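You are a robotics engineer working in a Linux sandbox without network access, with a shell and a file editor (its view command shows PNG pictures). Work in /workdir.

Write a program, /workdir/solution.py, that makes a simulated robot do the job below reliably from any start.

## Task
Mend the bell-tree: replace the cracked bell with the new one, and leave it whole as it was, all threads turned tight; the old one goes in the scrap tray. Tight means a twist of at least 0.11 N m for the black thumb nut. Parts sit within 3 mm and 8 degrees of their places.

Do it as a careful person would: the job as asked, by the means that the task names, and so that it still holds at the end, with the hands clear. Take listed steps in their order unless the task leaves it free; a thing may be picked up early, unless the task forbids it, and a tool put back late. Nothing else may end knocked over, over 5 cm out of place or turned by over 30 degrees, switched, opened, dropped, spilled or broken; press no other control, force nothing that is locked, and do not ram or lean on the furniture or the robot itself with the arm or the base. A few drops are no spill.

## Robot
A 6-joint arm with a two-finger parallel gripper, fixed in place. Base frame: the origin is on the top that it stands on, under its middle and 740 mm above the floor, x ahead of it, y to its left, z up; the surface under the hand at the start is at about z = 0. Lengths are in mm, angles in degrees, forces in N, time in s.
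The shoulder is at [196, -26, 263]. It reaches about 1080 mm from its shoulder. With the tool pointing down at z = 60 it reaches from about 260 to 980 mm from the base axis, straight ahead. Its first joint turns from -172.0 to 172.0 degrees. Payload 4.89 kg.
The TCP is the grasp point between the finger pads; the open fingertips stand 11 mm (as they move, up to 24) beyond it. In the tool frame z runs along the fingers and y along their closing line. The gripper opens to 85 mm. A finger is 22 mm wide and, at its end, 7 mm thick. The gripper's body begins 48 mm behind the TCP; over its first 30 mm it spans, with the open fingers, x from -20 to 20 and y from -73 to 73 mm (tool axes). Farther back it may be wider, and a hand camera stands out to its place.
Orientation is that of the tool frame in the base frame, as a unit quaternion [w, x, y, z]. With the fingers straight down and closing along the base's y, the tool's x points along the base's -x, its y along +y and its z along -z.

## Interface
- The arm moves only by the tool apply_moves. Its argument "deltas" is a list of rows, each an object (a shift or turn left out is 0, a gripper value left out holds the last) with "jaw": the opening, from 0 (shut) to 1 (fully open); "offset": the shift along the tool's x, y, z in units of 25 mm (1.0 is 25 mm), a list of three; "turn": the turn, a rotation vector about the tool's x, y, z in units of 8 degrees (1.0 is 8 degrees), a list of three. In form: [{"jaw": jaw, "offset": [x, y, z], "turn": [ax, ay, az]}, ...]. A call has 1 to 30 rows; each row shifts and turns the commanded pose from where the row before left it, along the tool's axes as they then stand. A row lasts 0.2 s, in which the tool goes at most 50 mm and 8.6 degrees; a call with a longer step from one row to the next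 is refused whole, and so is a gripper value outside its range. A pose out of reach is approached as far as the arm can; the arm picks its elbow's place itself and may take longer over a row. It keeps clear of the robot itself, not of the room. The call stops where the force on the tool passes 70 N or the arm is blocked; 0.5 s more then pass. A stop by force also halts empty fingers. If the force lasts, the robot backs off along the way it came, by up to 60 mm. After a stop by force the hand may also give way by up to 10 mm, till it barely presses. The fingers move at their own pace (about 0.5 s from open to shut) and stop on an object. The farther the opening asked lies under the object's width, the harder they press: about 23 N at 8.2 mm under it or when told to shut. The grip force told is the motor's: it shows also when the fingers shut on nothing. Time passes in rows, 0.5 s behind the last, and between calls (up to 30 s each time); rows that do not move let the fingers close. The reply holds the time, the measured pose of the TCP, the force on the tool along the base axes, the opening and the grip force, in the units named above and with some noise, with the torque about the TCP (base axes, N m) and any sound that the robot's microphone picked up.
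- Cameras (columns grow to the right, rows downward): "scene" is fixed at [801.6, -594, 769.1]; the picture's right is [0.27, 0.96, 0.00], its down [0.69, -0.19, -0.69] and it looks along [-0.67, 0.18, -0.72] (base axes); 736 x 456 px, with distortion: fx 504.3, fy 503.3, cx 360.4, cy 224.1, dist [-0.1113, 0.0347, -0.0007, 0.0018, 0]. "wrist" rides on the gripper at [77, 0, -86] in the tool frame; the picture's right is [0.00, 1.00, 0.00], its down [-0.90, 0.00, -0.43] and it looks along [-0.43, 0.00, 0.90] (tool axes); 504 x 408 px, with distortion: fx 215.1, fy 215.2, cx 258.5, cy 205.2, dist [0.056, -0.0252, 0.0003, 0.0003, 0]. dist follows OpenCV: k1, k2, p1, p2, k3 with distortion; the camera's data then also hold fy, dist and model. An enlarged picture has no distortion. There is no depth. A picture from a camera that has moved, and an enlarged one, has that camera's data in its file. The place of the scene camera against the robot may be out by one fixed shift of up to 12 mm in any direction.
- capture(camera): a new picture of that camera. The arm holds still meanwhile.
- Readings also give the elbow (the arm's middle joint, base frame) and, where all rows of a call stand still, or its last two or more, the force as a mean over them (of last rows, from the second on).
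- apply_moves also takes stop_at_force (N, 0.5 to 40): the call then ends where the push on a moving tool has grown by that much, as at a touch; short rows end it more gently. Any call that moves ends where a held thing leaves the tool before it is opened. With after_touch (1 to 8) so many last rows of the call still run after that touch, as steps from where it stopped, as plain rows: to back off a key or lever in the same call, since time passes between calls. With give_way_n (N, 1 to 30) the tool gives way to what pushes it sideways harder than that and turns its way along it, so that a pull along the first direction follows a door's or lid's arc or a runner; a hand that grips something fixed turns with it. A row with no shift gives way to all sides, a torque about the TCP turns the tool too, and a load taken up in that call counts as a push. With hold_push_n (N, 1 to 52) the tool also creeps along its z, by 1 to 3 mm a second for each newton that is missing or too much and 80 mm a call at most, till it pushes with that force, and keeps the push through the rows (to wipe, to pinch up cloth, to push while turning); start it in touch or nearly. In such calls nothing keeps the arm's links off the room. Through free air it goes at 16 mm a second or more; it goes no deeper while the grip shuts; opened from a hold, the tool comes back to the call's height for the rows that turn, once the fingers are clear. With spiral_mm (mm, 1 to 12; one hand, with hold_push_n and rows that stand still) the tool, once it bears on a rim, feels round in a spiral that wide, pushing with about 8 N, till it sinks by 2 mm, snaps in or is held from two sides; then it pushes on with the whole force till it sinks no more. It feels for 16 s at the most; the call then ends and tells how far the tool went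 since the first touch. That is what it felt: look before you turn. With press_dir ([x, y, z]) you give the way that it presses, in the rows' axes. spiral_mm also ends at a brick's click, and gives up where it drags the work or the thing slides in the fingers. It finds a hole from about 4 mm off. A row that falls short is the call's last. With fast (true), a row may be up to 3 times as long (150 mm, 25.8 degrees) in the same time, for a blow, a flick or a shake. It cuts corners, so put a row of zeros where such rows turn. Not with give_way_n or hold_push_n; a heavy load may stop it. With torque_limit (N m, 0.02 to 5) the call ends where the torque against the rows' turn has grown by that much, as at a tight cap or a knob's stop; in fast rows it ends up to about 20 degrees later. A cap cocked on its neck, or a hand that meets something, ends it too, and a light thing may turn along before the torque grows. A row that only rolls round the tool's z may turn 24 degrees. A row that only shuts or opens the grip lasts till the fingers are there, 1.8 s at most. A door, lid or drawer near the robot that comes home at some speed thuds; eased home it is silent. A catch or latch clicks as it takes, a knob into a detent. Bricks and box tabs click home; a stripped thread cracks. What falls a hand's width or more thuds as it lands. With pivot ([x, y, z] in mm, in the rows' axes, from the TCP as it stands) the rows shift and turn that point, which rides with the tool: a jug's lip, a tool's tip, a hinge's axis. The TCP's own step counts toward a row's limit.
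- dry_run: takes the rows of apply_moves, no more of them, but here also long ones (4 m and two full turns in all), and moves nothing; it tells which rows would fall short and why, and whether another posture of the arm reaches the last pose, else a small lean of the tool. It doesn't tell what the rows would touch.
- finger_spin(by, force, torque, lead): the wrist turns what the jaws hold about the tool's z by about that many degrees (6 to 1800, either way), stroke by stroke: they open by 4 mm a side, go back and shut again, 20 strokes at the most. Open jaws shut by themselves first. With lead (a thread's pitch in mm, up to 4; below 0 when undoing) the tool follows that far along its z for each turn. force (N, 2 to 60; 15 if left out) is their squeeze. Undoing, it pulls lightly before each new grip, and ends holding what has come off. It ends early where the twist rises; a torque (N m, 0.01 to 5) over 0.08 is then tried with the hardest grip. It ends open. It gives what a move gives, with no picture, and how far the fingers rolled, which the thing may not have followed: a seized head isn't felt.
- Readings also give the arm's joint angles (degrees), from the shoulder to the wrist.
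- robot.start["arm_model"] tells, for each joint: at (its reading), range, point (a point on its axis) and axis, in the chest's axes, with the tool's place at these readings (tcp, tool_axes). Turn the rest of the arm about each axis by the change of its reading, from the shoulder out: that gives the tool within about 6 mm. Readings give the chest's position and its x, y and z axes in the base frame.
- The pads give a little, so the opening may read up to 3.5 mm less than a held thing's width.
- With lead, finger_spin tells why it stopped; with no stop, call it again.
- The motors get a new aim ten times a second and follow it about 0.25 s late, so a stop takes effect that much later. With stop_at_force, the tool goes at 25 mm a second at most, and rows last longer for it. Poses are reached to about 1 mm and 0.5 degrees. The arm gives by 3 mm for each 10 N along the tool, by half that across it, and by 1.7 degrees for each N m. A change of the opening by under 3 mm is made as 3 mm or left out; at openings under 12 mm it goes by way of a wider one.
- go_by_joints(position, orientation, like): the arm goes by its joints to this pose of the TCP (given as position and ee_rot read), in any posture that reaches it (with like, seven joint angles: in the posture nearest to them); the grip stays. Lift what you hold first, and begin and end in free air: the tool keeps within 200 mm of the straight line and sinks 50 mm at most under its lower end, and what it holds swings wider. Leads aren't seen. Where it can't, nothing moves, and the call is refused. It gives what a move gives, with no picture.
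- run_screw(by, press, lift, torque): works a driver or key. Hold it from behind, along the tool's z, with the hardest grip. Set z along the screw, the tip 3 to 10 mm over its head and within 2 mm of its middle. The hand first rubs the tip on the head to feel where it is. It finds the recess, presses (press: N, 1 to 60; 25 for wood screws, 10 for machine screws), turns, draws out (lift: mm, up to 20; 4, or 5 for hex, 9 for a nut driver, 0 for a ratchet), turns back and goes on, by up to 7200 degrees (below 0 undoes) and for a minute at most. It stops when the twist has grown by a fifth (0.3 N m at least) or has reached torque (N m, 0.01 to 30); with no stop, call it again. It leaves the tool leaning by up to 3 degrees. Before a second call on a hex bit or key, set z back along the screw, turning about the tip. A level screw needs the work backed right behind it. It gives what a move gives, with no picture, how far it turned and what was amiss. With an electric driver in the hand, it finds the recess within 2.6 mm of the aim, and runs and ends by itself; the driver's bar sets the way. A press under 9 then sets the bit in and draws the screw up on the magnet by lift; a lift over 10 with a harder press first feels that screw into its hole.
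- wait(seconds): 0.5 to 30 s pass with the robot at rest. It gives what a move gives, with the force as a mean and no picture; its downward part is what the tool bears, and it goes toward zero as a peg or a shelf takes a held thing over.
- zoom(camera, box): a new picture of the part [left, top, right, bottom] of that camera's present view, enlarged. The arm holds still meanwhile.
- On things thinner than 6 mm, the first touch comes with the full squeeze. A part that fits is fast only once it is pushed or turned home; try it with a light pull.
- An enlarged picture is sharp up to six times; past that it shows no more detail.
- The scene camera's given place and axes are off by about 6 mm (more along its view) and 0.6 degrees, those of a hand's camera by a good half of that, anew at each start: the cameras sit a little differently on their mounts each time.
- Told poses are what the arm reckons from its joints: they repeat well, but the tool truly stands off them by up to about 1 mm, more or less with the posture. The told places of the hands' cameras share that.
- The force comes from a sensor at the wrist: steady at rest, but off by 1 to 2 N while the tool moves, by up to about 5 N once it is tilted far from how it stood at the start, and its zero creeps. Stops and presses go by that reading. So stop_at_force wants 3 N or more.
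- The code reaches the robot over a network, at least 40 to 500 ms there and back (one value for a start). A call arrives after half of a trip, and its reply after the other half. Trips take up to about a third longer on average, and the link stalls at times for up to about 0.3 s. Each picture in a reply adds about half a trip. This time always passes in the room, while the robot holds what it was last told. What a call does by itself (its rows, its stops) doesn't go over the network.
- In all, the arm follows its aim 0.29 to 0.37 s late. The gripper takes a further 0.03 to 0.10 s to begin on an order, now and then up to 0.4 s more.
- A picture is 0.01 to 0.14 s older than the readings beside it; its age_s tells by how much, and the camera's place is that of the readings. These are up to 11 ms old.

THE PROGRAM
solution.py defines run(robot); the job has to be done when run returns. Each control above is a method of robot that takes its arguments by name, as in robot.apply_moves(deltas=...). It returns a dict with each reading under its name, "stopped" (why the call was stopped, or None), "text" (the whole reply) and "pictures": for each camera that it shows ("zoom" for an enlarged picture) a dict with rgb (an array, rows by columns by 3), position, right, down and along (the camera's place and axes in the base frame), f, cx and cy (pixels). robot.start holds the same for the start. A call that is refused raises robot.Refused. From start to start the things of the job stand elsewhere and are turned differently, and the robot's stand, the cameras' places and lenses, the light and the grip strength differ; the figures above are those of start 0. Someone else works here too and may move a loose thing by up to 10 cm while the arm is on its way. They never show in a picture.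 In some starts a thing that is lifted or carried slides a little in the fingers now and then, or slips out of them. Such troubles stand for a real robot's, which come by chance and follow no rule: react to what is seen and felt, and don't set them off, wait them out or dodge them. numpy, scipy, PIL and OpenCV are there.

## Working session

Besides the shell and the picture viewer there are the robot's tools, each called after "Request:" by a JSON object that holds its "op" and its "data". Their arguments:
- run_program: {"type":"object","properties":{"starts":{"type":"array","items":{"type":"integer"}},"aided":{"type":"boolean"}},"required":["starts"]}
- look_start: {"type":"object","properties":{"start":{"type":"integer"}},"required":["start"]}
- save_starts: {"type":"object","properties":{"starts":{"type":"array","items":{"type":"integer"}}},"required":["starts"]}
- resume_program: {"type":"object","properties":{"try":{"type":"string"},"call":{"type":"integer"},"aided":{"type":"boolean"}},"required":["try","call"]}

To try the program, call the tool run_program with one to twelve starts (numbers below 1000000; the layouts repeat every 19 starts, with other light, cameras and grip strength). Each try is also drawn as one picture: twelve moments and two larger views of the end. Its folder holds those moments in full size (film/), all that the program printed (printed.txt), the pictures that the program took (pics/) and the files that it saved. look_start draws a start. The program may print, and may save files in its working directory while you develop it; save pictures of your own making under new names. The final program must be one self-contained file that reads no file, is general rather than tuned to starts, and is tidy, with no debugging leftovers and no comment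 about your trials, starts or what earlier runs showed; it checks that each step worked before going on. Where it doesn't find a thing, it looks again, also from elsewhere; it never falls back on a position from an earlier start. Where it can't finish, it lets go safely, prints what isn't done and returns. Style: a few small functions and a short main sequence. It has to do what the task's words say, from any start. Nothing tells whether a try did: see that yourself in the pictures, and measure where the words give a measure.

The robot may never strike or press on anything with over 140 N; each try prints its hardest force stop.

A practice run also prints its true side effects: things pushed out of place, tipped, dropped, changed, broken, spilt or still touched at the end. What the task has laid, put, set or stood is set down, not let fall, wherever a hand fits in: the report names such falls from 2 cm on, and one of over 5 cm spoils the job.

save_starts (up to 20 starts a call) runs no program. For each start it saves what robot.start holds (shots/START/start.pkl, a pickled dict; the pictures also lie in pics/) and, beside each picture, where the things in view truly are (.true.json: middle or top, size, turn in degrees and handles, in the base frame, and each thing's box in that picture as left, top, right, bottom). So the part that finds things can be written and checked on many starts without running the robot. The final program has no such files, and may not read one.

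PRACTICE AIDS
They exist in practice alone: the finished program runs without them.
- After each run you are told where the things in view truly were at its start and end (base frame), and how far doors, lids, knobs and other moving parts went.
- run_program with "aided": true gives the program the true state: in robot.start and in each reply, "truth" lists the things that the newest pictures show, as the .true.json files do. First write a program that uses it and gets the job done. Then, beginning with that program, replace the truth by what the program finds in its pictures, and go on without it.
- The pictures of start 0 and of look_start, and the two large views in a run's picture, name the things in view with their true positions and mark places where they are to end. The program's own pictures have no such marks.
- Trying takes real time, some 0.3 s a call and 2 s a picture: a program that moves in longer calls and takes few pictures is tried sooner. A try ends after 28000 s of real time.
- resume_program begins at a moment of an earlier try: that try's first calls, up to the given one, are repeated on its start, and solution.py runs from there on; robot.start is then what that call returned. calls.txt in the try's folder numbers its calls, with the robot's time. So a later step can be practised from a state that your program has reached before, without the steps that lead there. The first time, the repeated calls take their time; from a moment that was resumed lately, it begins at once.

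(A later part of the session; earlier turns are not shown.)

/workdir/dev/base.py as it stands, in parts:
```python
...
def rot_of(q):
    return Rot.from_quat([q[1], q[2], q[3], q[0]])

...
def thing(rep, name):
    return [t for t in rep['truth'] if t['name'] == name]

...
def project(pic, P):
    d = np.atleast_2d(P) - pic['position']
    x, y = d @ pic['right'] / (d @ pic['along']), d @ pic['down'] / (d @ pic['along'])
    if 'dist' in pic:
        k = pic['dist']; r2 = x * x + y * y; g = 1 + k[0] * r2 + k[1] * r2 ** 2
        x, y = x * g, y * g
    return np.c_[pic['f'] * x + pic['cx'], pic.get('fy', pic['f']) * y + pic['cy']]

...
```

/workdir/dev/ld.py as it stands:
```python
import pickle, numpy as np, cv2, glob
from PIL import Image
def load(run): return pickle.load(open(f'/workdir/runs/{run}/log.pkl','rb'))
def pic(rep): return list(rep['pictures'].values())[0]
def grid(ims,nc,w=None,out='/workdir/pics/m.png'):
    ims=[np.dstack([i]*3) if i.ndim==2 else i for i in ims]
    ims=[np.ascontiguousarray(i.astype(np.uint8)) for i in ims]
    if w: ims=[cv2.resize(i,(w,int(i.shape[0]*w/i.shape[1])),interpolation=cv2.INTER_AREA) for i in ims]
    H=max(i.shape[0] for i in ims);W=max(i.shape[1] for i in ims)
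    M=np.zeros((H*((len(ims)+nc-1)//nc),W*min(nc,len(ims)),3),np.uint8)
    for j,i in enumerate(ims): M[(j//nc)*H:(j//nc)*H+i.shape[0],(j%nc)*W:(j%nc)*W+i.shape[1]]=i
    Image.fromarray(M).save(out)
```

View /workdir/pics/m.png

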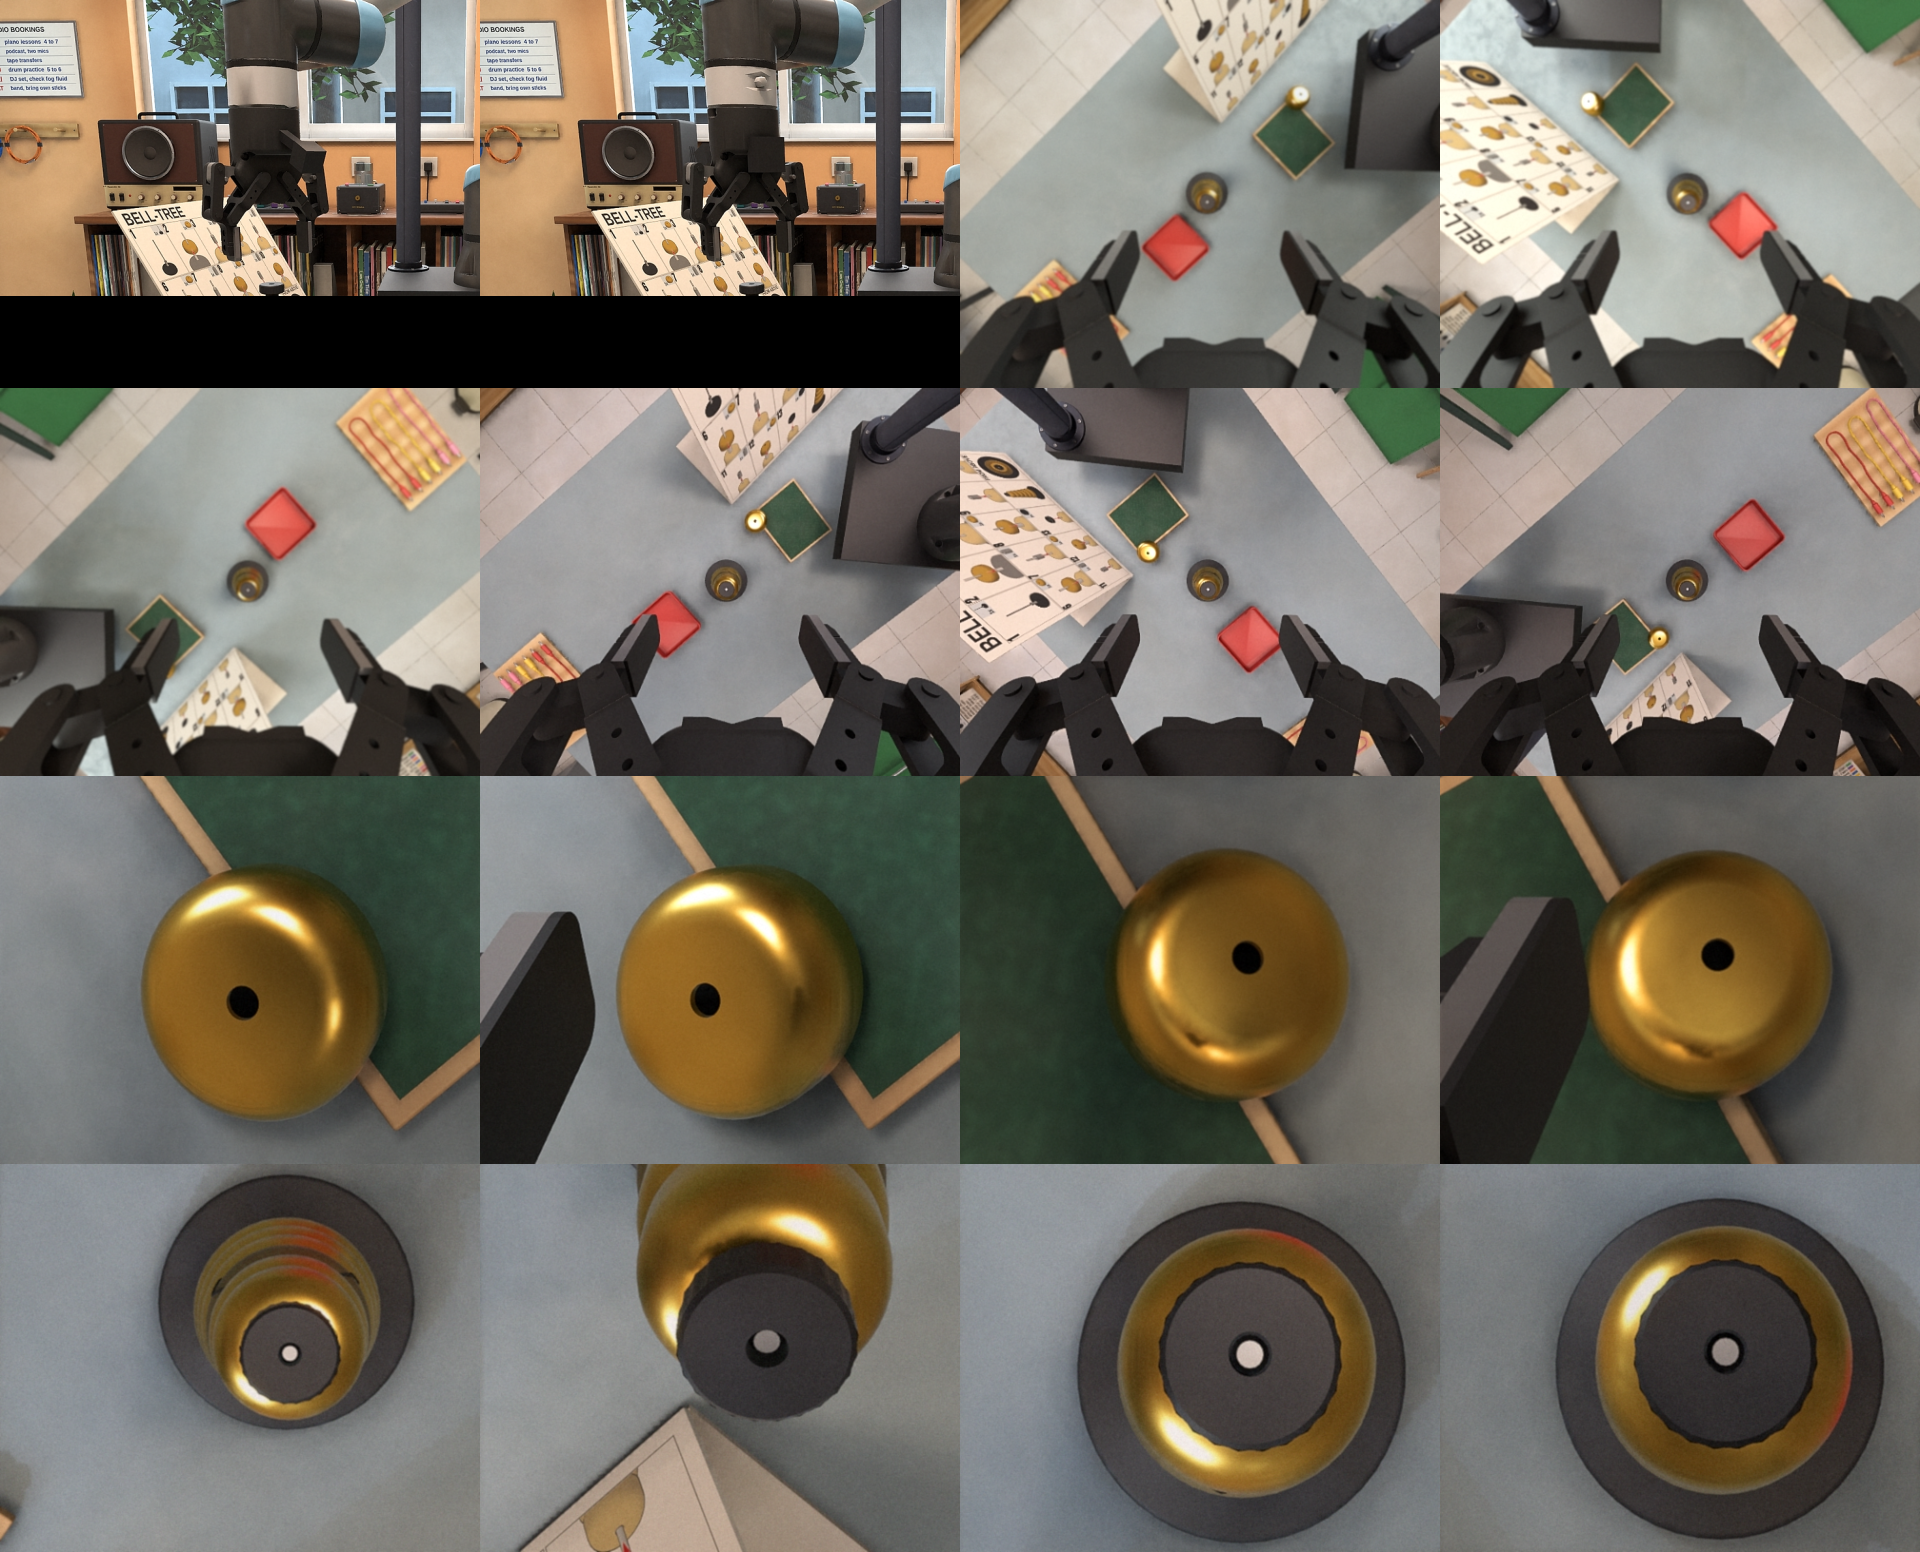

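```bash
cd /workdir/dev; cat > t1.py <<'EOF'
from ld import *
from base import *
import json
ims=[]
def draw(p,pos,R,sc=1):
    im=cv2.resize((255*(p['rgb']/255.)**0.55).astype(np.uint8),None,fx=sc,fy=sc,interpolation=cv2.INTER_CUBIC)
    for x in range(-100,101,50):
        for z in range(-200,1,50):
            u=project(p,np.array(pos)+R.apply([x,0,z]))[0]*sc
            cv2.circle(im,(int(u[0]),int(u[1])),3,(255,0,0) if x>0 else (0,255,0),-1)
    u=project(p,np.array(pos)+R.apply([0,0,-90]))[0]*sc
    return im[max(0,int(u[1])-230):int(u[1])+230,max(0,int(u[0])-250):int(u[0])+250]
best=[]
for i in range(39):
    s=pickle.load(open(f'../shots/{i}/start.pkl','rb')); p=s['pictures']['scene']
    d=np.array(s['position'])+[0,0,90]-p['position']; u=project(p,np.array(s['position'])+[0,0,150])[0]
    if 60<u[0]<680 and u[1]>10: best.append((abs(d[0])/np.linalg.norm(d),i,np.linalg.norm(d)))
for _,i,d in sorted(best)[:3]:
    s=pickle.load(open(f'../shots/{i}/start.pkl','rb')); p=s['pictures']['scene']; print(_,i,d)
    ims.append(draw(p,s['position'],rot_of(s['ee_rot']),d/p['f']*1.6))
grid(ims,3)
EOF
python3 t1.py
```

```text
0.20208742128782975 6 574.0090068979755
0.2653466520604667 24 1161.1226205702824
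0.40136707082432344 31 1073.8299958559548
```

View /workdir/pics/m.png

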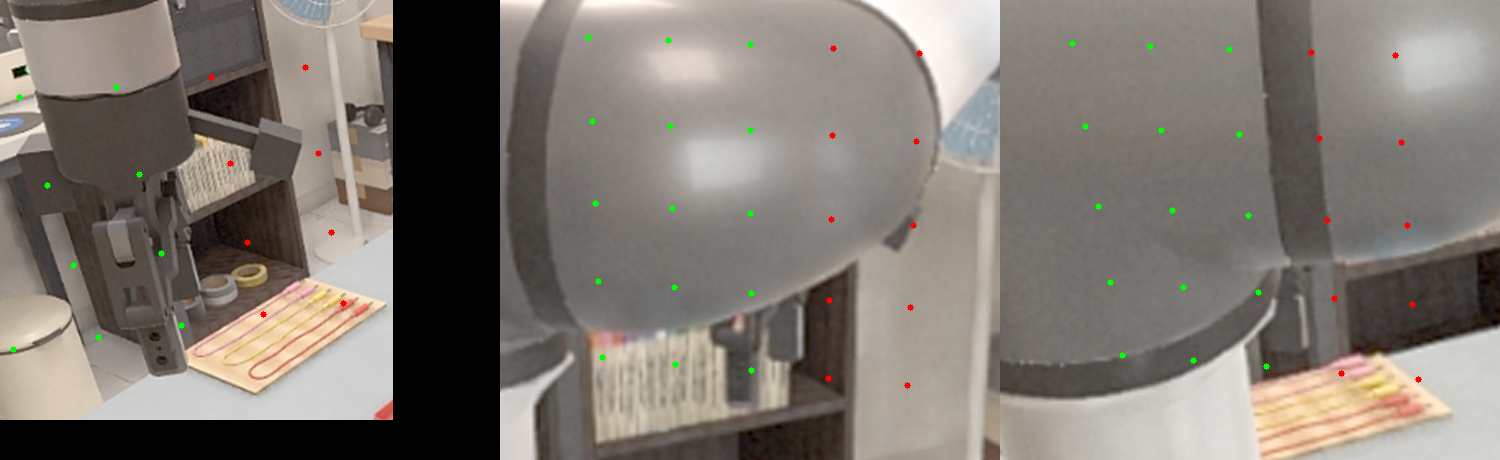

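```bash
cd /workdir/dev; cat > cal.py <<'EOF'
from ld import *
from base import *
from scipy.optimize import least_squares
def tip(p,P):
    u=project(p,P)[0]; d=(P-p['position'])@p['along']; s=p['f']/d
    g=cv2.cvtColor(p['rgb'],cv2.COLOR_RGB2GRAY).astype(np.float32)
    g=cv2.GaussianBlur(g,(0,0),0.8)
    n=int(9*s); yy,xx=np.mgrid[-n:n+1,-n:n+1]; rr=np.hypot(xx,yy)/s
    ring=((rr>4)&(rr<9)).astype(np.uint8)
    sc=cv2.GaussianBlur(g,(0,0),0.8*s)-cv2.dilate(cv2.GaussianBlur(g,(0,0),0.5*s),ring)
    y,x=np.unravel_index(sc.argmax(),sc.shape)
    lo=np.percentile(g[y-n//2:y+n//2,x-n//2:x+n//2],20)
    m=(g>(g[y,x]+lo)/2).astype(np.uint8)
    k,lab,st,cen=cv2.connectedComponentsWithStats(m)
    return cen[lab[y,x]],np.sqrt(st[lab[y,x],4]/np.pi)/s,sc.max()
def fix(p,c):
    A=np.array([p['right'],p['down'],p['along']]).T
    B=A@Rot.from_rotvec(c[3:6],degrees=True).as_matrix()
    return dict(p,position=p['position']+A@c[:3],right=B[:,0],down=B[:,1],along=B[:,2],f=p['f']*(1+(c[6] if len(c)>6 else 0)/100))
def calib(L,idx=None,nf=6,verbose=False):
    c=np.array(thing(L[0][1],'bell tree stand')[0]['centre']); c[2]=195
    ps=[pic(r) for t,r in L if t=='nut']
    ts=[tip(p,c) for p in ps]
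    idx=idx or range(len(ps))
    def res(x,idx):
        return np.concatenate([(project(fix(ps[i],x[3:]),x[:3])[0]-ts[i][0])*((c-ps[i]['position'])@ps[i]['along'])/ps[i]['f'] for i in idx])
    r=least_squares(lambda x:np.r_[res(x,idx)/0.2,x[3:6]/3,x[6:9]/0.3,x[9:]/1.],np.r_[c,np.zeros(nf)])
    if verbose: print((r.x[:3]-c).round(2),r.x[3:].round(2),'res',np.hypot(*res(r.x,range(len(ps))).reshape(-1,2).T).round(2))
    return r.x,ts
if __name__=='__main__':
    np.set_printoptions(suppress=True,linewidth=200)
    for s in (1,2,4,7,8,10,13,17):
        L=load(f'006_start{s}')
        x,ts=calib(L,verbose=True); calib(L,[0,1,2,4,5,6,7],verbose=True);  calib(L,nf=7,verbose=True)
        print('   ',np.round([t[1] for t in ts],2),np.round([t[2] for t in ts]))
EOF
python3 cal.py
```

```text
[ 1.74  1.38 -7.85] [13.54 -0.65  2.28  0.34 -1.51  5.53] res [2.62 1.66 2.4  7.98 3.66 1.41 1.93 4.03]
[ 0.95 -0.72 -0.81] [ 2.46 -2.02  0.76 -0.01  0.05 -0.13] res [ 0.26  0.38  0.15 16.14  0.18  0.16  0.17  0.07]
[ 1.76  1.4  -8.53] [13.69 -1.25  3.15  0.28 -1.53  5.52 -1.36] res [2.62 1.65 2.4  7.98 3.66 1.41 1.92 4.02]
    [2.03 2.04 2.04 2.42 2.13 2.11 2.13 1.92] [103. 119.  99.  73.  90.  64. 115.  52.]
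[0.97 0.05 0.04] [ 1.14  1.75 -0.34 -0.04  0.07  0.07] res [0.12 0.04 0.07 0.05 0.19 0.24 0.1  0.02]
[ 0.98  0.04 -0.  ] [ 1.07  1.74 -0.37 -0.04  0.08  0.03] res [0.11 0.05 0.06 0.11 0.18 0.25 0.1  0.02]
[0.97 0.05 0.03] [ 1.14  1.74 -0.33 -0.04  0.07  0.07 -0.02] res [0.12 0.04 0.07 0.05 0.19 0.24 0.1  0.02]
    [2.06 2.03 2.03 1.92 2.08 2.07 2.09 1.92] [145. 140. 127.  67. 121.  86. 105. 113.]
[-0.89 -0.18  0.43] [-2.81  1.78  1.58 -0.48  0.07 -0.06] res [0.2  0.1  0.18 0.14 0.17 0.16 0.03 0.19]
[-0.93 -0.2   0.93] [-2.82  1.91  1.93 -0.47  0.07 -0.07] res [0.15 0.08 0.14 0.36 0.21 0.18 0.06 0.09]
[-0.89 -0.18  0.53] [-2.8   1.89  1.43 -0.47  0.07 -0.06  0.26] res [0.19 0.1  0.18 0.14 0.17 0.16 0.04 0.19]
    [2.07 2.08 2.06 1.95 2.13 2.1  2.13 1.96] [129. 131. 138.  87. 124.  69. 127.  75.]
[ 0.13 -0.06  1.85] [-0.17  1.02  0.24 -0.16 -0.03  0.06] res [0.18 0.19 0.13 0.15 0.04 0.15 0.07 0.13]
[ 0.12 -0.11  2.27] [-0.3   1.11  0.49 -0.15 -0.01 -0.01] res [0.14 0.15 0.08 0.37 0.1  0.16 0.11 0.01]
[ 0.13 -0.06  1.87] [-0.17  1.04  0.22 -0.15 -0.03  0.06  0.05] res [0.18 0.19 0.13 0.15 0.04 0.15 0.07 0.13]
    [2.   1.99 1.97 1.84 2.02 2.01 2.03 1.85] [129. 132. 118.  75. 116.  88. 103.  96.]
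[ 0.16  1.9  -0.8 ] [ 7.16  5.41  8.45  1.29 -1.31  5.8 ] res [2.23 1.46 2.31 7.62 3.73 1.56 1.6  3.42]
[-0.64  0.01  0.48] [-2.35  0.32 -2.31  0.39  0.1   0.13] res [ 0.13  0.03  0.2  15.3   0.04  0.26  0.2   0.07]
[ 0.16  1.9  -0.61] [ 7.13  5.57  8.32  1.31 -1.31  5.8   0.36] res [2.23 1.46 2.31 7.62 3.73 1.56 1.6  3.42]
    [2.06 2.08 2.05 2.53 2.08 2.07 2.07 1.92] [145. 136. 129.  56. 136.  87. 102.  98.]
[-0.17  0.67 -0.09] [-0.39  1.94 -1.85  0.13  0.11 -0.11] res [0.19 0.1  0.18 0.2  0.13 0.13 0.04 0.1 ]
[-0.19  0.72 -0.27] [-0.14  1.92 -1.9   0.13  0.07  0.03] res [0.14 0.07 0.12 0.39 0.18 0.14 0.06 0.01]
[-0.17  0.67 -0.2 ] [-0.39  1.82 -1.72  0.12  0.11 -0.11 -0.26] res [0.2  0.1  0.18 0.2  0.13 0.13 0.04 0.1 ]
    [2.07 2.04 2.07 1.9  2.09 2.08 2.1  1.92] [147. 135. 131.  77. 125.  80. 123. 107.]
[-0.86  1.38 -4.35] [ 8.31  4.6   5.08  0.34 -1.51  6.14] res [2.33 1.41 2.51 7.79 3.64 1.85 1.54 3.43]
[-0.13 -0.66 -0.4 ] [-1.72  1.8  -0.53 -0.22  0.01  0.37] res [ 0.3   0.26  0.43 15.62  0.37  0.29  0.24  0.26]
[-0.86  1.4  -4.76] [ 8.37  4.26  5.52  0.3  -1.52  6.14 -0.83] res [2.33 1.41 2.5  7.79 3.64 1.85 1.54 3.43]
    [2.06 2.07 2.05 2.4  2.1  2.09 2.1  1.94] [122. 121. 118.  62. 115.  77. 100.  92.]
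[ 0.42 -0.99 -0.13] [-1.98  2.06 -3.41  0.35  0.02 -0.17] res [0.19 0.03 0.11 0.13 0.08 0.2  0.13 0.07]
[ 0.44 -0.96 -0.31] [-1.83  2.02 -3.53  0.35 -0.   -0.08] res [0.18 0.01 0.13 0.25 0.02 0.19 0.14 0.09]
[ 0.42 -1.   -0.34] [-1.99  1.86 -3.19  0.33  0.02 -0.17 -0.46] res [0.19 0.03 0.11 0.13 0.07 0.2  0.13 0.07]
    [2.01 1.99 2.   1.86 2.02 2.02 2.03 1.86] [128. 125. 135.  66. 121.  73. 129.  89.]
```

```bash
cd /workdir/dev; cat > t2.py <<'EOF'
from ld import *
import json
def edges(rgb):
    lab=cv2.cvtColor((rgb/255.).astype(np.float32)**0.7,cv2.COLOR_RGB2Lab)*np.float32([1,2,2])
    lab=cv2.GaussianBlur(lab,(0,0),1.3)
    gx,gy=cv2.Sobel(lab,-1,1,0),cv2.Sobel(lab,-1,0,1)
    xx,yy,xy=(gx*gx).sum(2),(gy*gy).sum(2),(gx*gy).sum(2)
    ang=0.5*np.arctan2(2*xy,xx-yy); mag=np.sqrt(np.hypot(2*xy,xx-yy))
    n=np.percentile(mag,35); print(round(n,2),end=' ')
    n=max(n,2.0)
    e=cv2.Canny((20*mag/n*np.cos(ang)).astype(np.int16),(20*mag/n*np.sin(ang)).astype(np.int16),50,80,L2gradient=True)
    return e
ims=[]
for s in (1,4,13):
    L=load(f'006_start{s}')
    ims+=[pic(r)['rgb'] for t,r in L if t=='bell'][2:]
ims+=[pic(r)['rgb'] for t,r in L if t=='nut'][2:5]
ims+=[np.array(Image.open(f'../runs/004_start6/pics/{k:03d}_zoom.png').convert('RGB')) for k in (19,36,46,53,59,62)]
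out=[]
for im in ims:
    o=im.copy(); o[edges(im)>0]=(0,255,255); out.append(o)
grid(out,4)
EOF
python3 t2.py
```

```text
2.61 2.4 3.7 2.73 2.83 3.07 2.21 2.42 2.21 2.21 2.57 2.59 
```

View /workdir/pics/m.png

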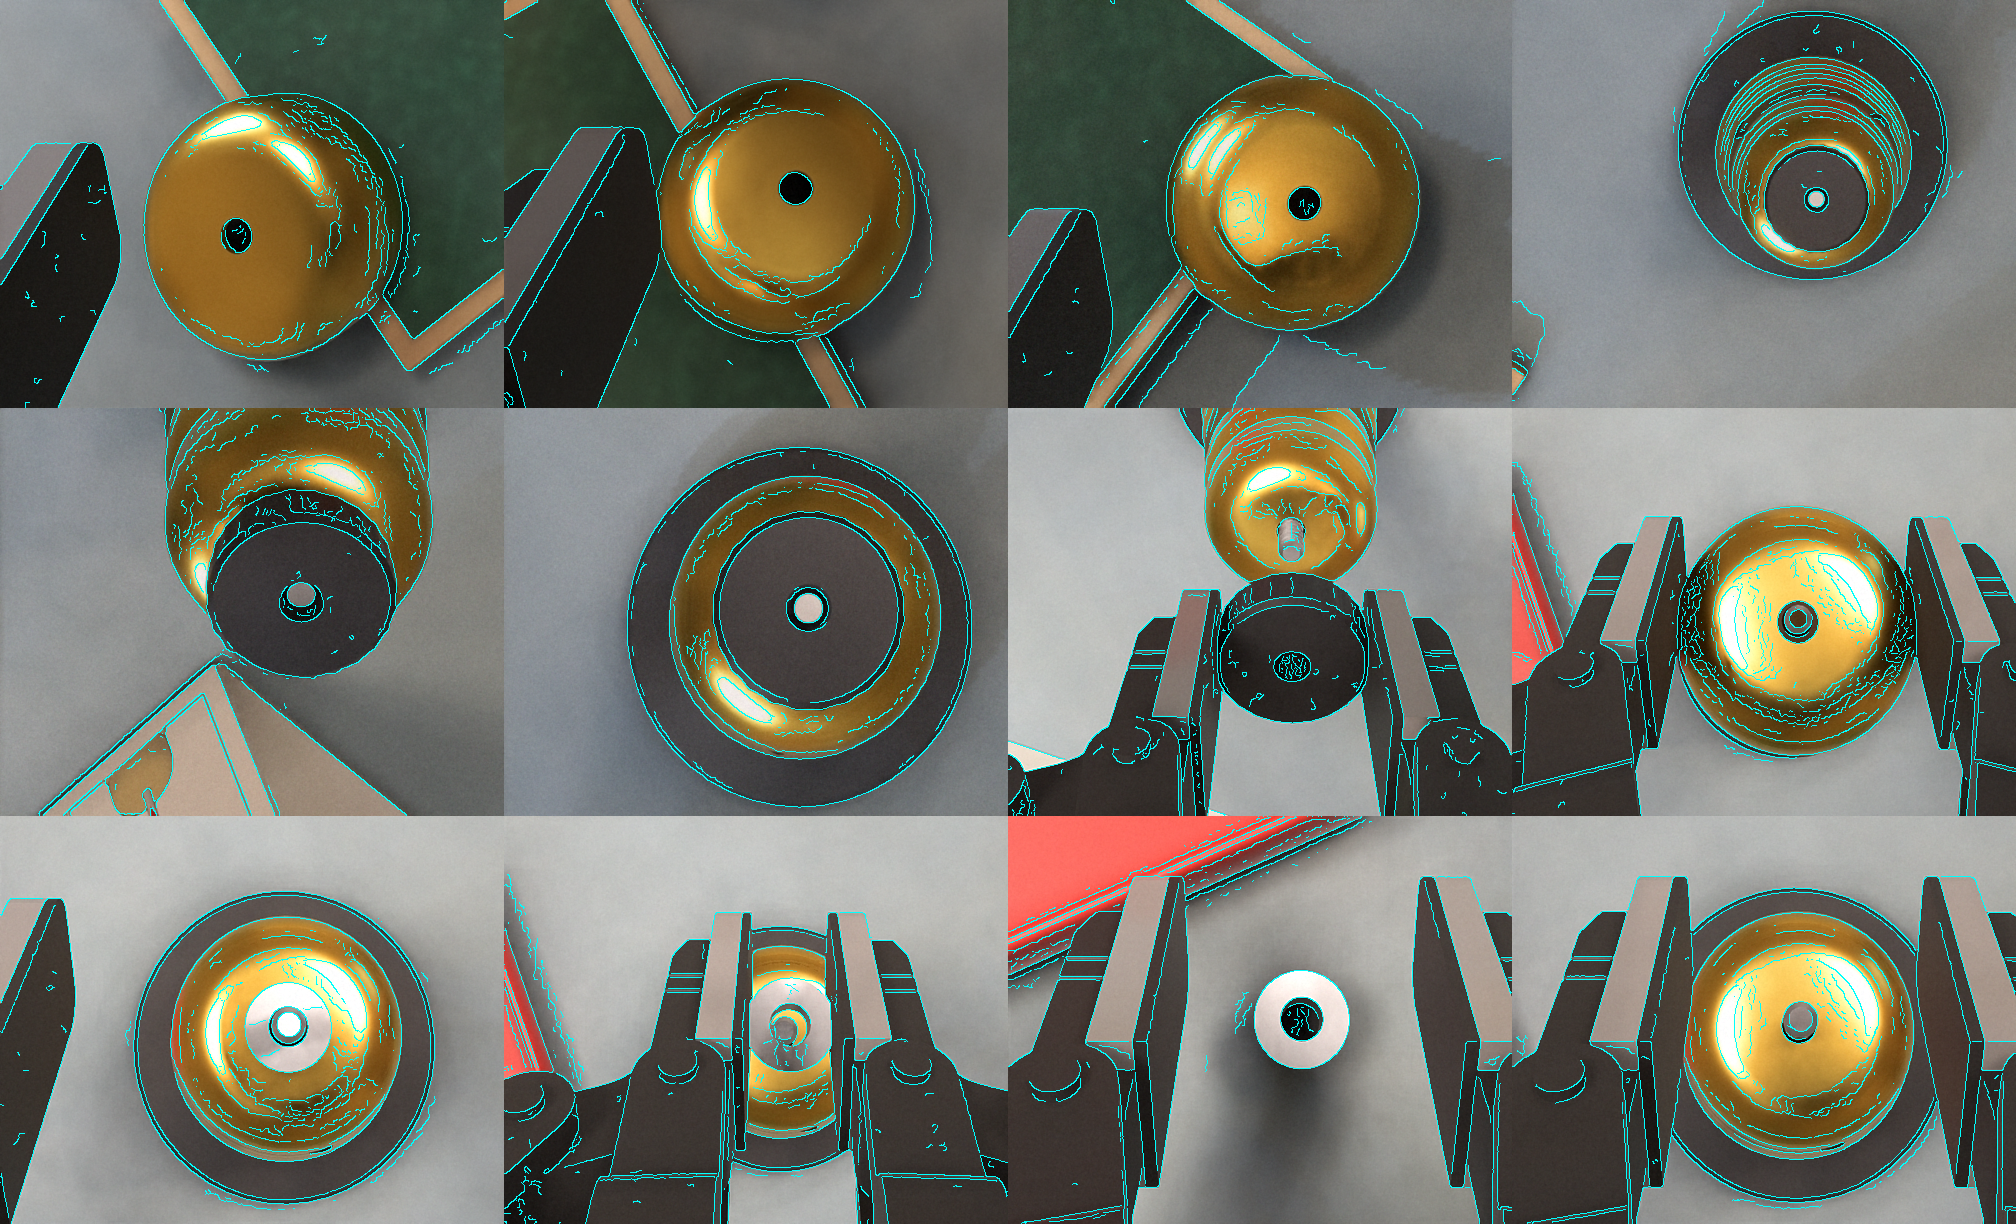

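```bash
cd /workdir/dev; cat > vis.py <<'EOF'
import numpy as np, cv2
from scipy.optimize import least_squares
from scipy.spatial import cKDTree
from scipy.spatial.transform import Rotation
UP = np.array([0.0, 0.0, 1.0])

def unit(v):
    return np.asarray(v, float) / np.linalg.norm(v, axis=-1, keepdims=True)

def across(axis):
    """Two unit vectors at right angles to an axis and to each other."""
    first = unit(np.cross(axis, UP if abs(axis[2]) < 0.7 else [0.0, 1.0, 0.0]))
    return np.array([first, np.cross(axis, first)])

def spokes(count, axis=UP):
    turn = np.linspace(0, 2 * np.pi, count, endpoint=False)
    return np.c_[np.cos(turn), np.sin(turn)] @ across(axis)

class View:
    def __init__(self, picture, mount=np.zeros(6)):
        self.picture, self.rgb = picture, picture["rgb"]
        self.focal = np.array([picture["f"], picture.get("fy", picture["f"])])
        self.centre = np.array([picture["cx"], picture["cy"]])
        self.dist = picture.get("dist", np.zeros(5))
        self.remount(mount)
        self._edges = None

    def remount(self, mount):
        told = np.array([self.picture[key] for key in ("right", "down", "along")]).T
        self.eye = self.picture["position"] + told @ mount[:3]
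        self.axes = told @ Rotation.from_rotvec(mount[3:], degrees=True).as_matrix()

    def project(self, points):
        local = (np.asarray(points, float) - self.eye) @ self.axes
        flat = local[..., :2] / np.maximum(local[..., 2:], 1.0)
        r2 = np.minimum((flat ** 2).sum(-1, keepdims=True), 2.5)
        return flat * (1 + self.dist[0] * r2 + self.dist[1] * r2 ** 2) * self.focal + self.centre

    def scale(self, point):
        return self.focal[0] / ((point - self.eye) @ self.axes[:, 2])

    @property
    def edges(self):
        if self._edges is None:
            lab = cv2.cvtColor((self.rgb / 255).astype(np.float32) ** 0.8, cv2.COLOR_RGB2Lab)
            lab = cv2.GaussianBlur(lab * np.float32([1, 1.7, 1.7]), (0, 0), 1.2)
            gx, gy = cv2.Sobel(lab, -1, 1, 0), cv2.Sobel(lab, -1, 0, 1)
            cos2, sin2 = (gx * gx - gy * gy).sum(2), 2 * (gx * gy).sum(2)
            strength, angle = np.hypot(cos2, sin2) ** 0.5, np.arctan2(sin2, cos2) / 2
            grain = max(np.percentile(strength, 35), 2.0)
            gain = 20 * strength / grain
            ridge = cv2.Canny(np.int16(gain * np.cos(angle)), np.int16(gain * np.sin(angle)), 50, 80, L2gradient=True)
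            sharp = strength > 1.6 * cv2.morphologyEx(strength, cv2.MORPH_OPEN, np.ones((9, 9)))
            rows, cols = np.nonzero((ridge > 0) & sharp)
            self._edges = np.c_[cols, rows], angle[rows, cols]
        return self._edges

class Shape:
    def __init__(self, profile, bore, lip):
        self.profile, self.bore, self.lip = np.array(profile, float), bore, lip
        self.radius, self.height = self.profile.max(0)

    def contour(self, view, middle, axis):
        """Points of the outline and of the bore's rims that the view shows, from the middle, with tangents."""
        ring = spokes(120, axis)
        levels = self.profile[:, 1] - self.height / 2
        skin = (self.profile[:, 0, None, None] * ring + levels[:, None, None] * axis).reshape(-1, 3)
        pixels = view.project(middle + skin)
        hull = cv2.convexHull(pixels.astype(np.float32), returnPoints=False)[:, 0]
        hull = np.r_[hull, hull[0]]
        arc = np.r_[0, np.linalg.norm(np.diff(pixels[hull], axis=0), axis=1).cumsum()]
        even = np.linspace(0, arc[-1], 72, endpoint=False)
        loops = [np.array([np.interp(even, arc, column) for column in skin[hull].T]).T]
        keep = [np.ones(72, bool)]
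        if self.bore:
            side = np.sign((view.eye - middle) @ axis)
            far, near = sorted([self.height / 2, self.height / 2 - self.lip], key=lambda z: z * side)
            for level in (near, far):
                rim = self.bore * spokes(36, axis) + level * axis
                sight = unit(view.eye - middle - rim)
                passing = rim + sight * ((near - level) / (sight @ axis))[:, None] - near * axis
                loops.append(rim)
                keep.append((np.linalg.norm(passing, axis=1) < self.bore + (0.01 if level == near else -0.3)) & (abs(sight @ axis) > 0.4))
        normals = []
        for loop in loops:
            px = view.project(middle + loop)
            along = np.roll(px, -1, 0) - np.roll(px, 1, 0)
            normals.append(np.arctan2(-along[:, 0], along[:, 1]))
        keep = np.concatenate(keep)
        return np.concatenate(loops)[keep], np.concatenate(normals)[keep]

def lifted(pixels, angles, reach):
    return np.c_[pixels, 1.5 * reach * np.cos(2 * angles), 1.5 * reach * np.sin(2 * angles)]

def match(view, shape, middle, axis, reach_mm):
    offsets, angles = shape.contour(view, middle, axis)
    reach = max(reach_mm * view.scale(middle), 2.0)
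    pixels, edge_angles = view.edges
    gap, index = cKDTree(lifted(pixels, edge_angles, reach)).query(lifted(view.project(middle + offsets), angles, reach))
    found = gap < reach
    return offsets[found], pixels[index[found]], np.c_[np.cos(angles), np.sin(angles)][found], found.mean()

def fit(views, shape, middle, axis, slack=(10, 10, 10), tilt_slack=10.0, reaches=(3, 2, 1.2, 0.8, 0.5)):
    first_middle, first_axis = middle, axis
    for reach in reaches:
        pairs = [match(view, shape, middle, axis, reach) for view in views]
        sideways = across(axis)
        def misfit(step):
            turn = Rotation.from_rotvec(step[3:] @ sideways, degrees=True)
            gaps = [((view.project(middle + step[:3] + turn.apply(offsets)) - pixels) * normals).sum(1) / view.scale(middle)
                    for view, (offsets, pixels, normals, _) in zip(views, pairs)]
            gaps = np.concatenate(gaps)
            return np.r_[gaps / np.hypot(1, gaps / reach * 4) ** 0.5 / 0.7, (middle + step[:3] - first_middle) / slack,
                         np.degrees(turn.apply(axis) - first_axis) / tilt_slack]
        step = least_squares(misfit, np.zeros(5), max_nfev=6).x
        middle, axis = middle + step[:3], Rotation.from_rotvec(step[3:] @ sideways, degrees=True).apply(axis)
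    return middle, axis, [match(view, shape, middle, axis, 0.5)[3] for view in views]

def vote(view, shape, middle, axis, reach_mm):
    scale = view.scale(middle)
    cell = max(1.2 * scale, 2)
    offsets, angles = shape.contour(view, middle, axis)
    pixels, edge_angles = view.edges
    point, edge = np.nonzero(np.cos(2 * (angles[:, None] - edge_angles)) > 0.9)
    shifts = (pixels[edge] - view.project(middle + offsets)[point]) / cell
    size = int(reach_mm * scale / cell) + 2
    near = np.hypot(*shifts.T) < size - 1
    bins = np.floor(shifts[near]).astype(int) + size
    votes = np.zeros((len(offsets), 2 * size + 1, 2 * size + 1), bool)
    for du, dv in np.ndindex(2, 2):
        votes[point[near], bins[:, 0] + du, bins[:, 1] + dv] = True
    share = votes.mean(0)
    best = np.array(np.unravel_index(share.argmax(), share.shape)) - size
    moved = middle + view.axes[:, :2] @ best * cell / scale
    return view.eye + (moved - view.eye) * (middle[2] - view.eye[2]) / (moved[2] - view.eye[2]), share.max()

def draw(view, shape, middle, axis, im=None):
    if im is None:
        im = view.rgb.copy(); e = view.edges[0]; im[e[:, 1], e[:, 0]] = (0, 255, 255)
    for u in view.project(middle + shape.contour(view, middle, axis)[0]): cv2.circle(im, tuple(np.round(u).astype(int)), 1, (255, 0, 0), -1)
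    return im
EOF
cat > t3.py <<'EOF'
from cal import *
from vis import *
import time
np.set_printoptions(suppress=True,linewidth=200,precision=2)
def bell(R,p=3.,q=3.,bore=3.7,H=22):
    t=np.linspace(0,np.pi/2*0.98,14)
    pr=np.c_[R*np.cos(t)**(2/q),H*np.sin(t)**(2/p)]
    return Shape(pr,bore,2)
D=[]
for s in (1,2,4,7,8,10,13,17):
    L=load(f'006_start{s}')
    x,ts=calib(L,[0,1,2,4,5,6,7])
    vs=[View(pic(r),x[3:]) for t,r in L if t=='bell']
    T=thing(L[-1][1],'new bell')[0]; c=np.array(T['centre'])
    sh=bell(27.3)
    t0=time.time()
    axes=[UP]+list(unit(UP+0.3*spokes(8)))
    vo=[vote(vs[1],sh,c*[1,1,0]+[6,5,17],a,20) for a in axes]; k=np.argmax([v[1] for v in vo])
    m,a,q=fit(vs[1:2],sh,vo[k][0],axes[k])
    m,a,q=fit(vs,sh,m,a)
    print(s,np.array([v[1] for v in vo]),m-c,round(np.degrees(np.arccos(a[2])),1),T['tilt'],np.array(q),round(time.time()-t0,2))
    D.append([vs,m,a,c,T['tilt']])
for R,p,q,b in [(27.3,3,3,3.7),(27.3,4,4,3.7),(27.3,5,5,3.7),(27.3,4,6,3.7),(27.3,3,5,3.7),(27.3,5,3.5,3.7),(27.8,4,4,3.7),(27.8,4,5,3.7),(27.5,4,5,3.5),(27.5,4,5,3.9)]:
    r=[fit(vs,bell(R,p,q,b),m,a,reaches=(1.5,0.8,.5)) for vs,m,a,c,t in D]
    print(R,p,q,b,np.mean([x[2] for x in r]).round(3),np.array([x[0][2]-d[3][2] for x,d in zip(r,D)]),np.array([np.degrees(np.arccos(x[1][2]))-d[4] for x,d in zip(r,D)]))
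pickle.dump(D,open('D.pkl','wb'))
EOF
python3 t3.py
```

```text
1 [0.49 0.8  0.79 0.66 0.48 0.53 0.48 0.47 0.5 ] [ 0.33 -1.82  2.02] 13.4 20 [0.5  0.67 0.5 ] 0.31
2 [0.59 0.93 0.76 0.57 0.53 0.56 0.55 0.54 0.59] [-0.18 -0.63 -1.07] 14.1 20 [0.68 0.74 0.52] 0.23
4 [0.63 0.53 0.53 0.52 0.56 0.65 0.81 0.79 0.57] [-0.42  0.12  1.05] 11.4 19 [0.53 0.62 0.59] 0.21
7 [0.89 0.62 0.63 0.63 0.62 0.62 0.65 0.67 0.6 ] [-0.49  0.42  3.23] 0.8 0 [0.7  0.94 0.49] 0.22
8 [0.59 0.75 0.51 0.52 0.49 0.5  0.52 0.59 0.8 ] [-1.61  0.35  8.15] 11.5 16 [0.6  0.74 0.5 ] 0.23
10 [0.67 0.64 0.67 0.68 0.6  0.62 0.7  0.63 0.64] [ -2.19  -0.6  -12.54] 13.7 0 [0.46 0.56 0.19] 0.24
13 [0.55 0.49 0.48 0.57 0.67 0.8  0.68 0.53 0.53] [ 0.19 -0.18  8.99] 16.1 19 [0.68 0.82 0.19] 0.24
17 [0.58 0.5  0.55 0.76 0.79 0.64 0.58 0.62 0.62] [ 0.59 -1.19  8.86] 14.5 17 [0.86 0.89 0.19] 0.26
27.3 3 3 3.7 0.593 [  2.43  -1.12   1.01   3.23   8.16 -12.69   9.58   9.05] [-6.9  -5.79 -7.64  0.91 -4.49 13.72 -2.74 -2.4 ]
27.3 4 4 3.7 0.627 [  2.64  -2.6   -0.65   0.03   4.43 -14.72   6.09   5.46] [-2.51 -4.09 -4.45  0.92 -1.75 14.92  0.26 -0.16]
27.3 5 5 3.7 0.634 [  1.63  -1.9   -0.67  -1.74   1.61 -12.25   3.4    2.65] [-4.78 -5.36 -5.04  0.89  1.33 11.9   1.93  1.55]
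27.3 4 6 3.7 0.642 [  2.62  -2.07  -0.91  -0.52   2.79 -12.36   4.34   3.61] [-1.57 -5.12 -2.52  1.11  0.36 12.33  1.55  0.96]
27.3 3 5 3.7 0.596 [  1.41  -2.23  -0.34   2.05   6.27 -14.31   7.64   7.04] [-4.34 -4.25 -5.8   0.92 -3.07 14.67 -0.67 -0.93]
27.3 5 3.5 3.7 0.654 [  2.88  -2.31  -0.1   -1.34   2.94 -12.49   4.77   4.08] [-1.45 -4.81 -2.4   0.93 -0.11 12.44  1.02  0.65]
27.8 4 4 3.7 0.756 [  3.95  -2.91   1.6   -2.88   0.96 -13.74   2.5    1.91] [-0.62 -5.81 -0.83  0.6  -0.35 12.26  0.08 -0.12]
27.8 4 5 3.7 0.72 [  2.85  -2.6   -0.33  -3.47  -0.03 -12.15   1.66   1.09] [-0.43 -6.57 -3.53  0.41  0.46 11.24  0.77  0.39]
27.5 4 5 3.5 0.739 [ 3.79 -0.86  1.33 -1.89  2.02 -9.21  3.61  2.98] [-1.32 -6.86 -1.58  0.47  0.02  9.37  0.55  0.17]
27.5 4 5 3.9 0.605 [  2.1   -3.68  -0.5   -1.68   2.41 -15.02   3.79   3.22] [-2.01 -4.49 -5.14  1.04 -1.6  14.59  0.99  0.73]
```

```bash
cd /workdir/dev; cat > t4.py <<'EOF'
from cal import *
from vis import *
import json
np.set_printoptions(suppress=True,linewidth=200,precision=2)
def plane(v,z):
    px,ang=v.edges
    d=np.c_[(px-v.centre)/v.focal,np.ones(len(px))]@v.axes.T
    return (v.eye+d*((z-v.eye[2])/d[:,2:]))[:,:2]
def circ(v,z,c,r,w=1.5):
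    P=plane(v,z); x=np.r_[c[:2],r]
    for ww in (w,w/2,w/3,0.25):
        k=abs(np.hypot(*(P-x[:2]).T)-x[2])<ww
        x=least_squares(lambda x:np.hypot(*(P[k]-x[:2]).T)-x[2],x,loss='cauchy',f_scale=ww/3).x
    return x-np.r_[c[:2],0]
for s in (7,10,2,17):
    L=load(f'006_start{s}')
    x,ts=calib(L); c=x[:3]; dz=c[2]-195
    print(s,'dz',dz.round(2))
    if s in(7,10):
        vs=[View(pic(r),x[3:]) for t,r in L if t=='bell']
        b=np.array(thing(L[-1][1],'new bell')[0]['centre'])
        for v in vs: print('  bell hole',circ(v,34,b,3.6,2.5),'rim z14',circ(v,14,b,27.5,2.5))
    for v in [View(pic(r),x[3:]) for t,r in L if t=='nut'][4:7]:
        print('  tip',circ(v,195+dz,c,2.05,.5),'bore',circ(v,197+dz,c,3.3,.5),'nut',circ(v,196+dz,c,14,.5),'bell z162',circ(v,162+dz,c,22.7,1),'base z10',circ(v,10+dz,c,55.5,1.5))
def js(f):
    p=json.load(open(f+'.json')); p={k:np.array(v) for k,v in p.items()}; p['rgb']=np.array(Image.open(f+'.png').convert('RGB')); return p
a=js('../runs/002_start6/pics/012_zoom')['rgb'][180:330,175:335]
b=js('../runs/004_start6/pics/083_zoom')['rgb'][280:450,480:670]
c=js('../runs/004_start6/pics/020_zoom')['rgb'][60:330,200:400]
d=pic([r for t,r in load('006_start7') if t=='hand'][0])['rgb'][415:,380:450]
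grid([cv2.resize((255*(i/255.)**.6).astype(np.uint8),None,fx=k,fy=k,interpolation=cv2.INTER_CUBIC) for i,k in ((a,3),(b,2.5),(c,2),(d,6))],4)
EOF
python3 t4.py
```

```text
7 dz 1.85
  bell hole [-0.82  0.25  3.46] rim z14 [-0.93  0.27 28.07]
  bell hole [-0.41  0.48  3.46] rim z14 [-0.54  0.5  28.23]
  bell hole [0.28 0.54 3.48] rim z14 [-1.88  0.58 28.29]
  tip [0.02 0.04 1.99] bore [-0.04  0.02  3.2 ] nut [-0.01  0.03 13.52] bell z162 [ 0.11  0.15 23.24] base z10 [ 0.44  0.65 54.08]
  tip [0.06 0.13 1.98] bore [ 0.21 -0.16  2.99] nut [ 0.07  0.13 13.53] bell z162 [-0.07  0.24 23.24] base z10 [-0.81  0.5  54.08]
  tip [ 0.09 -0.02  1.99] bore [0.09 0.01 3.21] nut [ 0.08 -0.01 13.53] bell z162 [-0.03 -0.2  23.2 ] base z10 [-0.48 -1.06 54.07]
10 dz -0.09
  bell hole [-0.14  1.04  3.34] rim z14 [-0.25  1.   28.49]
  bell hole [-0.32  1.05  3.33] rim z14 [-0.45  1.   28.84]
  bell hole [-0.15  0.86  3.37] rim z14 [ 0.03  0.79 28.56]
  tip [0.13 0.08 2.14] bore [0.1  0.09 3.25] nut [ 0.12  0.08 14.  ] bell z162 [-0.99 -0.4  22.9 ] base z10 [-0.    0.44 54.97]
  tip [-0.   -0.12  2.14] bore [ 0.19 -0.25  3.02] nut [-0.01 -0.12 14.03] bell z162 [-0.25  0.31 23.87] base z10 [-0.12  0.22 55.03]
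  tip [ 0.02 -0.04  2.14] bore [0.22 0.1  3.14] nut [ 0.03 -0.02 14.02] bell z162 [-0.18 -0.32 23.81] base z10 [-0.17  0.29 54.99]
2 dz 0.04
  tip [ 0.   -0.19  2.08] bore [-0.01 -0.2   3.35] nut [-0.02 -0.2  14.12] bell z162 [-0.58 -0.91 22.7 ] base z10 [ 0.13 -0.26 55.16]
  tip [-0.18  0.11  2.08] bore [0.07 0.02 3.05] nut [-0.18  0.1  14.11] bell z162 [ 0.54 -0.51 22.65] base z10 [ 0.06  0.22 55.14]
  tip [0.06 0.03 2.09] bore [0.08 0.01 3.34] nut [ 0.06  0.02 14.12] bell z162 [ 0.31  2.05 21.59] base z10 [ 0.01  0.21 55.16]
17 dz -0.13
  tip [0.02 0.09 2.06] bore [0.03 0.08 3.34] nut [ 0.02  0.07 14.1 ] bell z162 [-0.47  0.49 22.81] base z10 [ 0.25  0.03 55.11]
  tip [-0.22 -0.01  2.06] bore [-0.34 -0.27  3.06] nut [-0.22 -0.01 14.08] bell z162 [-0.84 -0.87 22.39] base z10 [-0.04 -0.06 55.07]
  tip [-0.03  0.14  2.04] bore [ 0.19 -0.03  3.13] nut [-0.03  0.14 14.1 ] bell z162 [-0.33  0.08 23.82] base z10 [ 0.16  0.   55.1 ]
```

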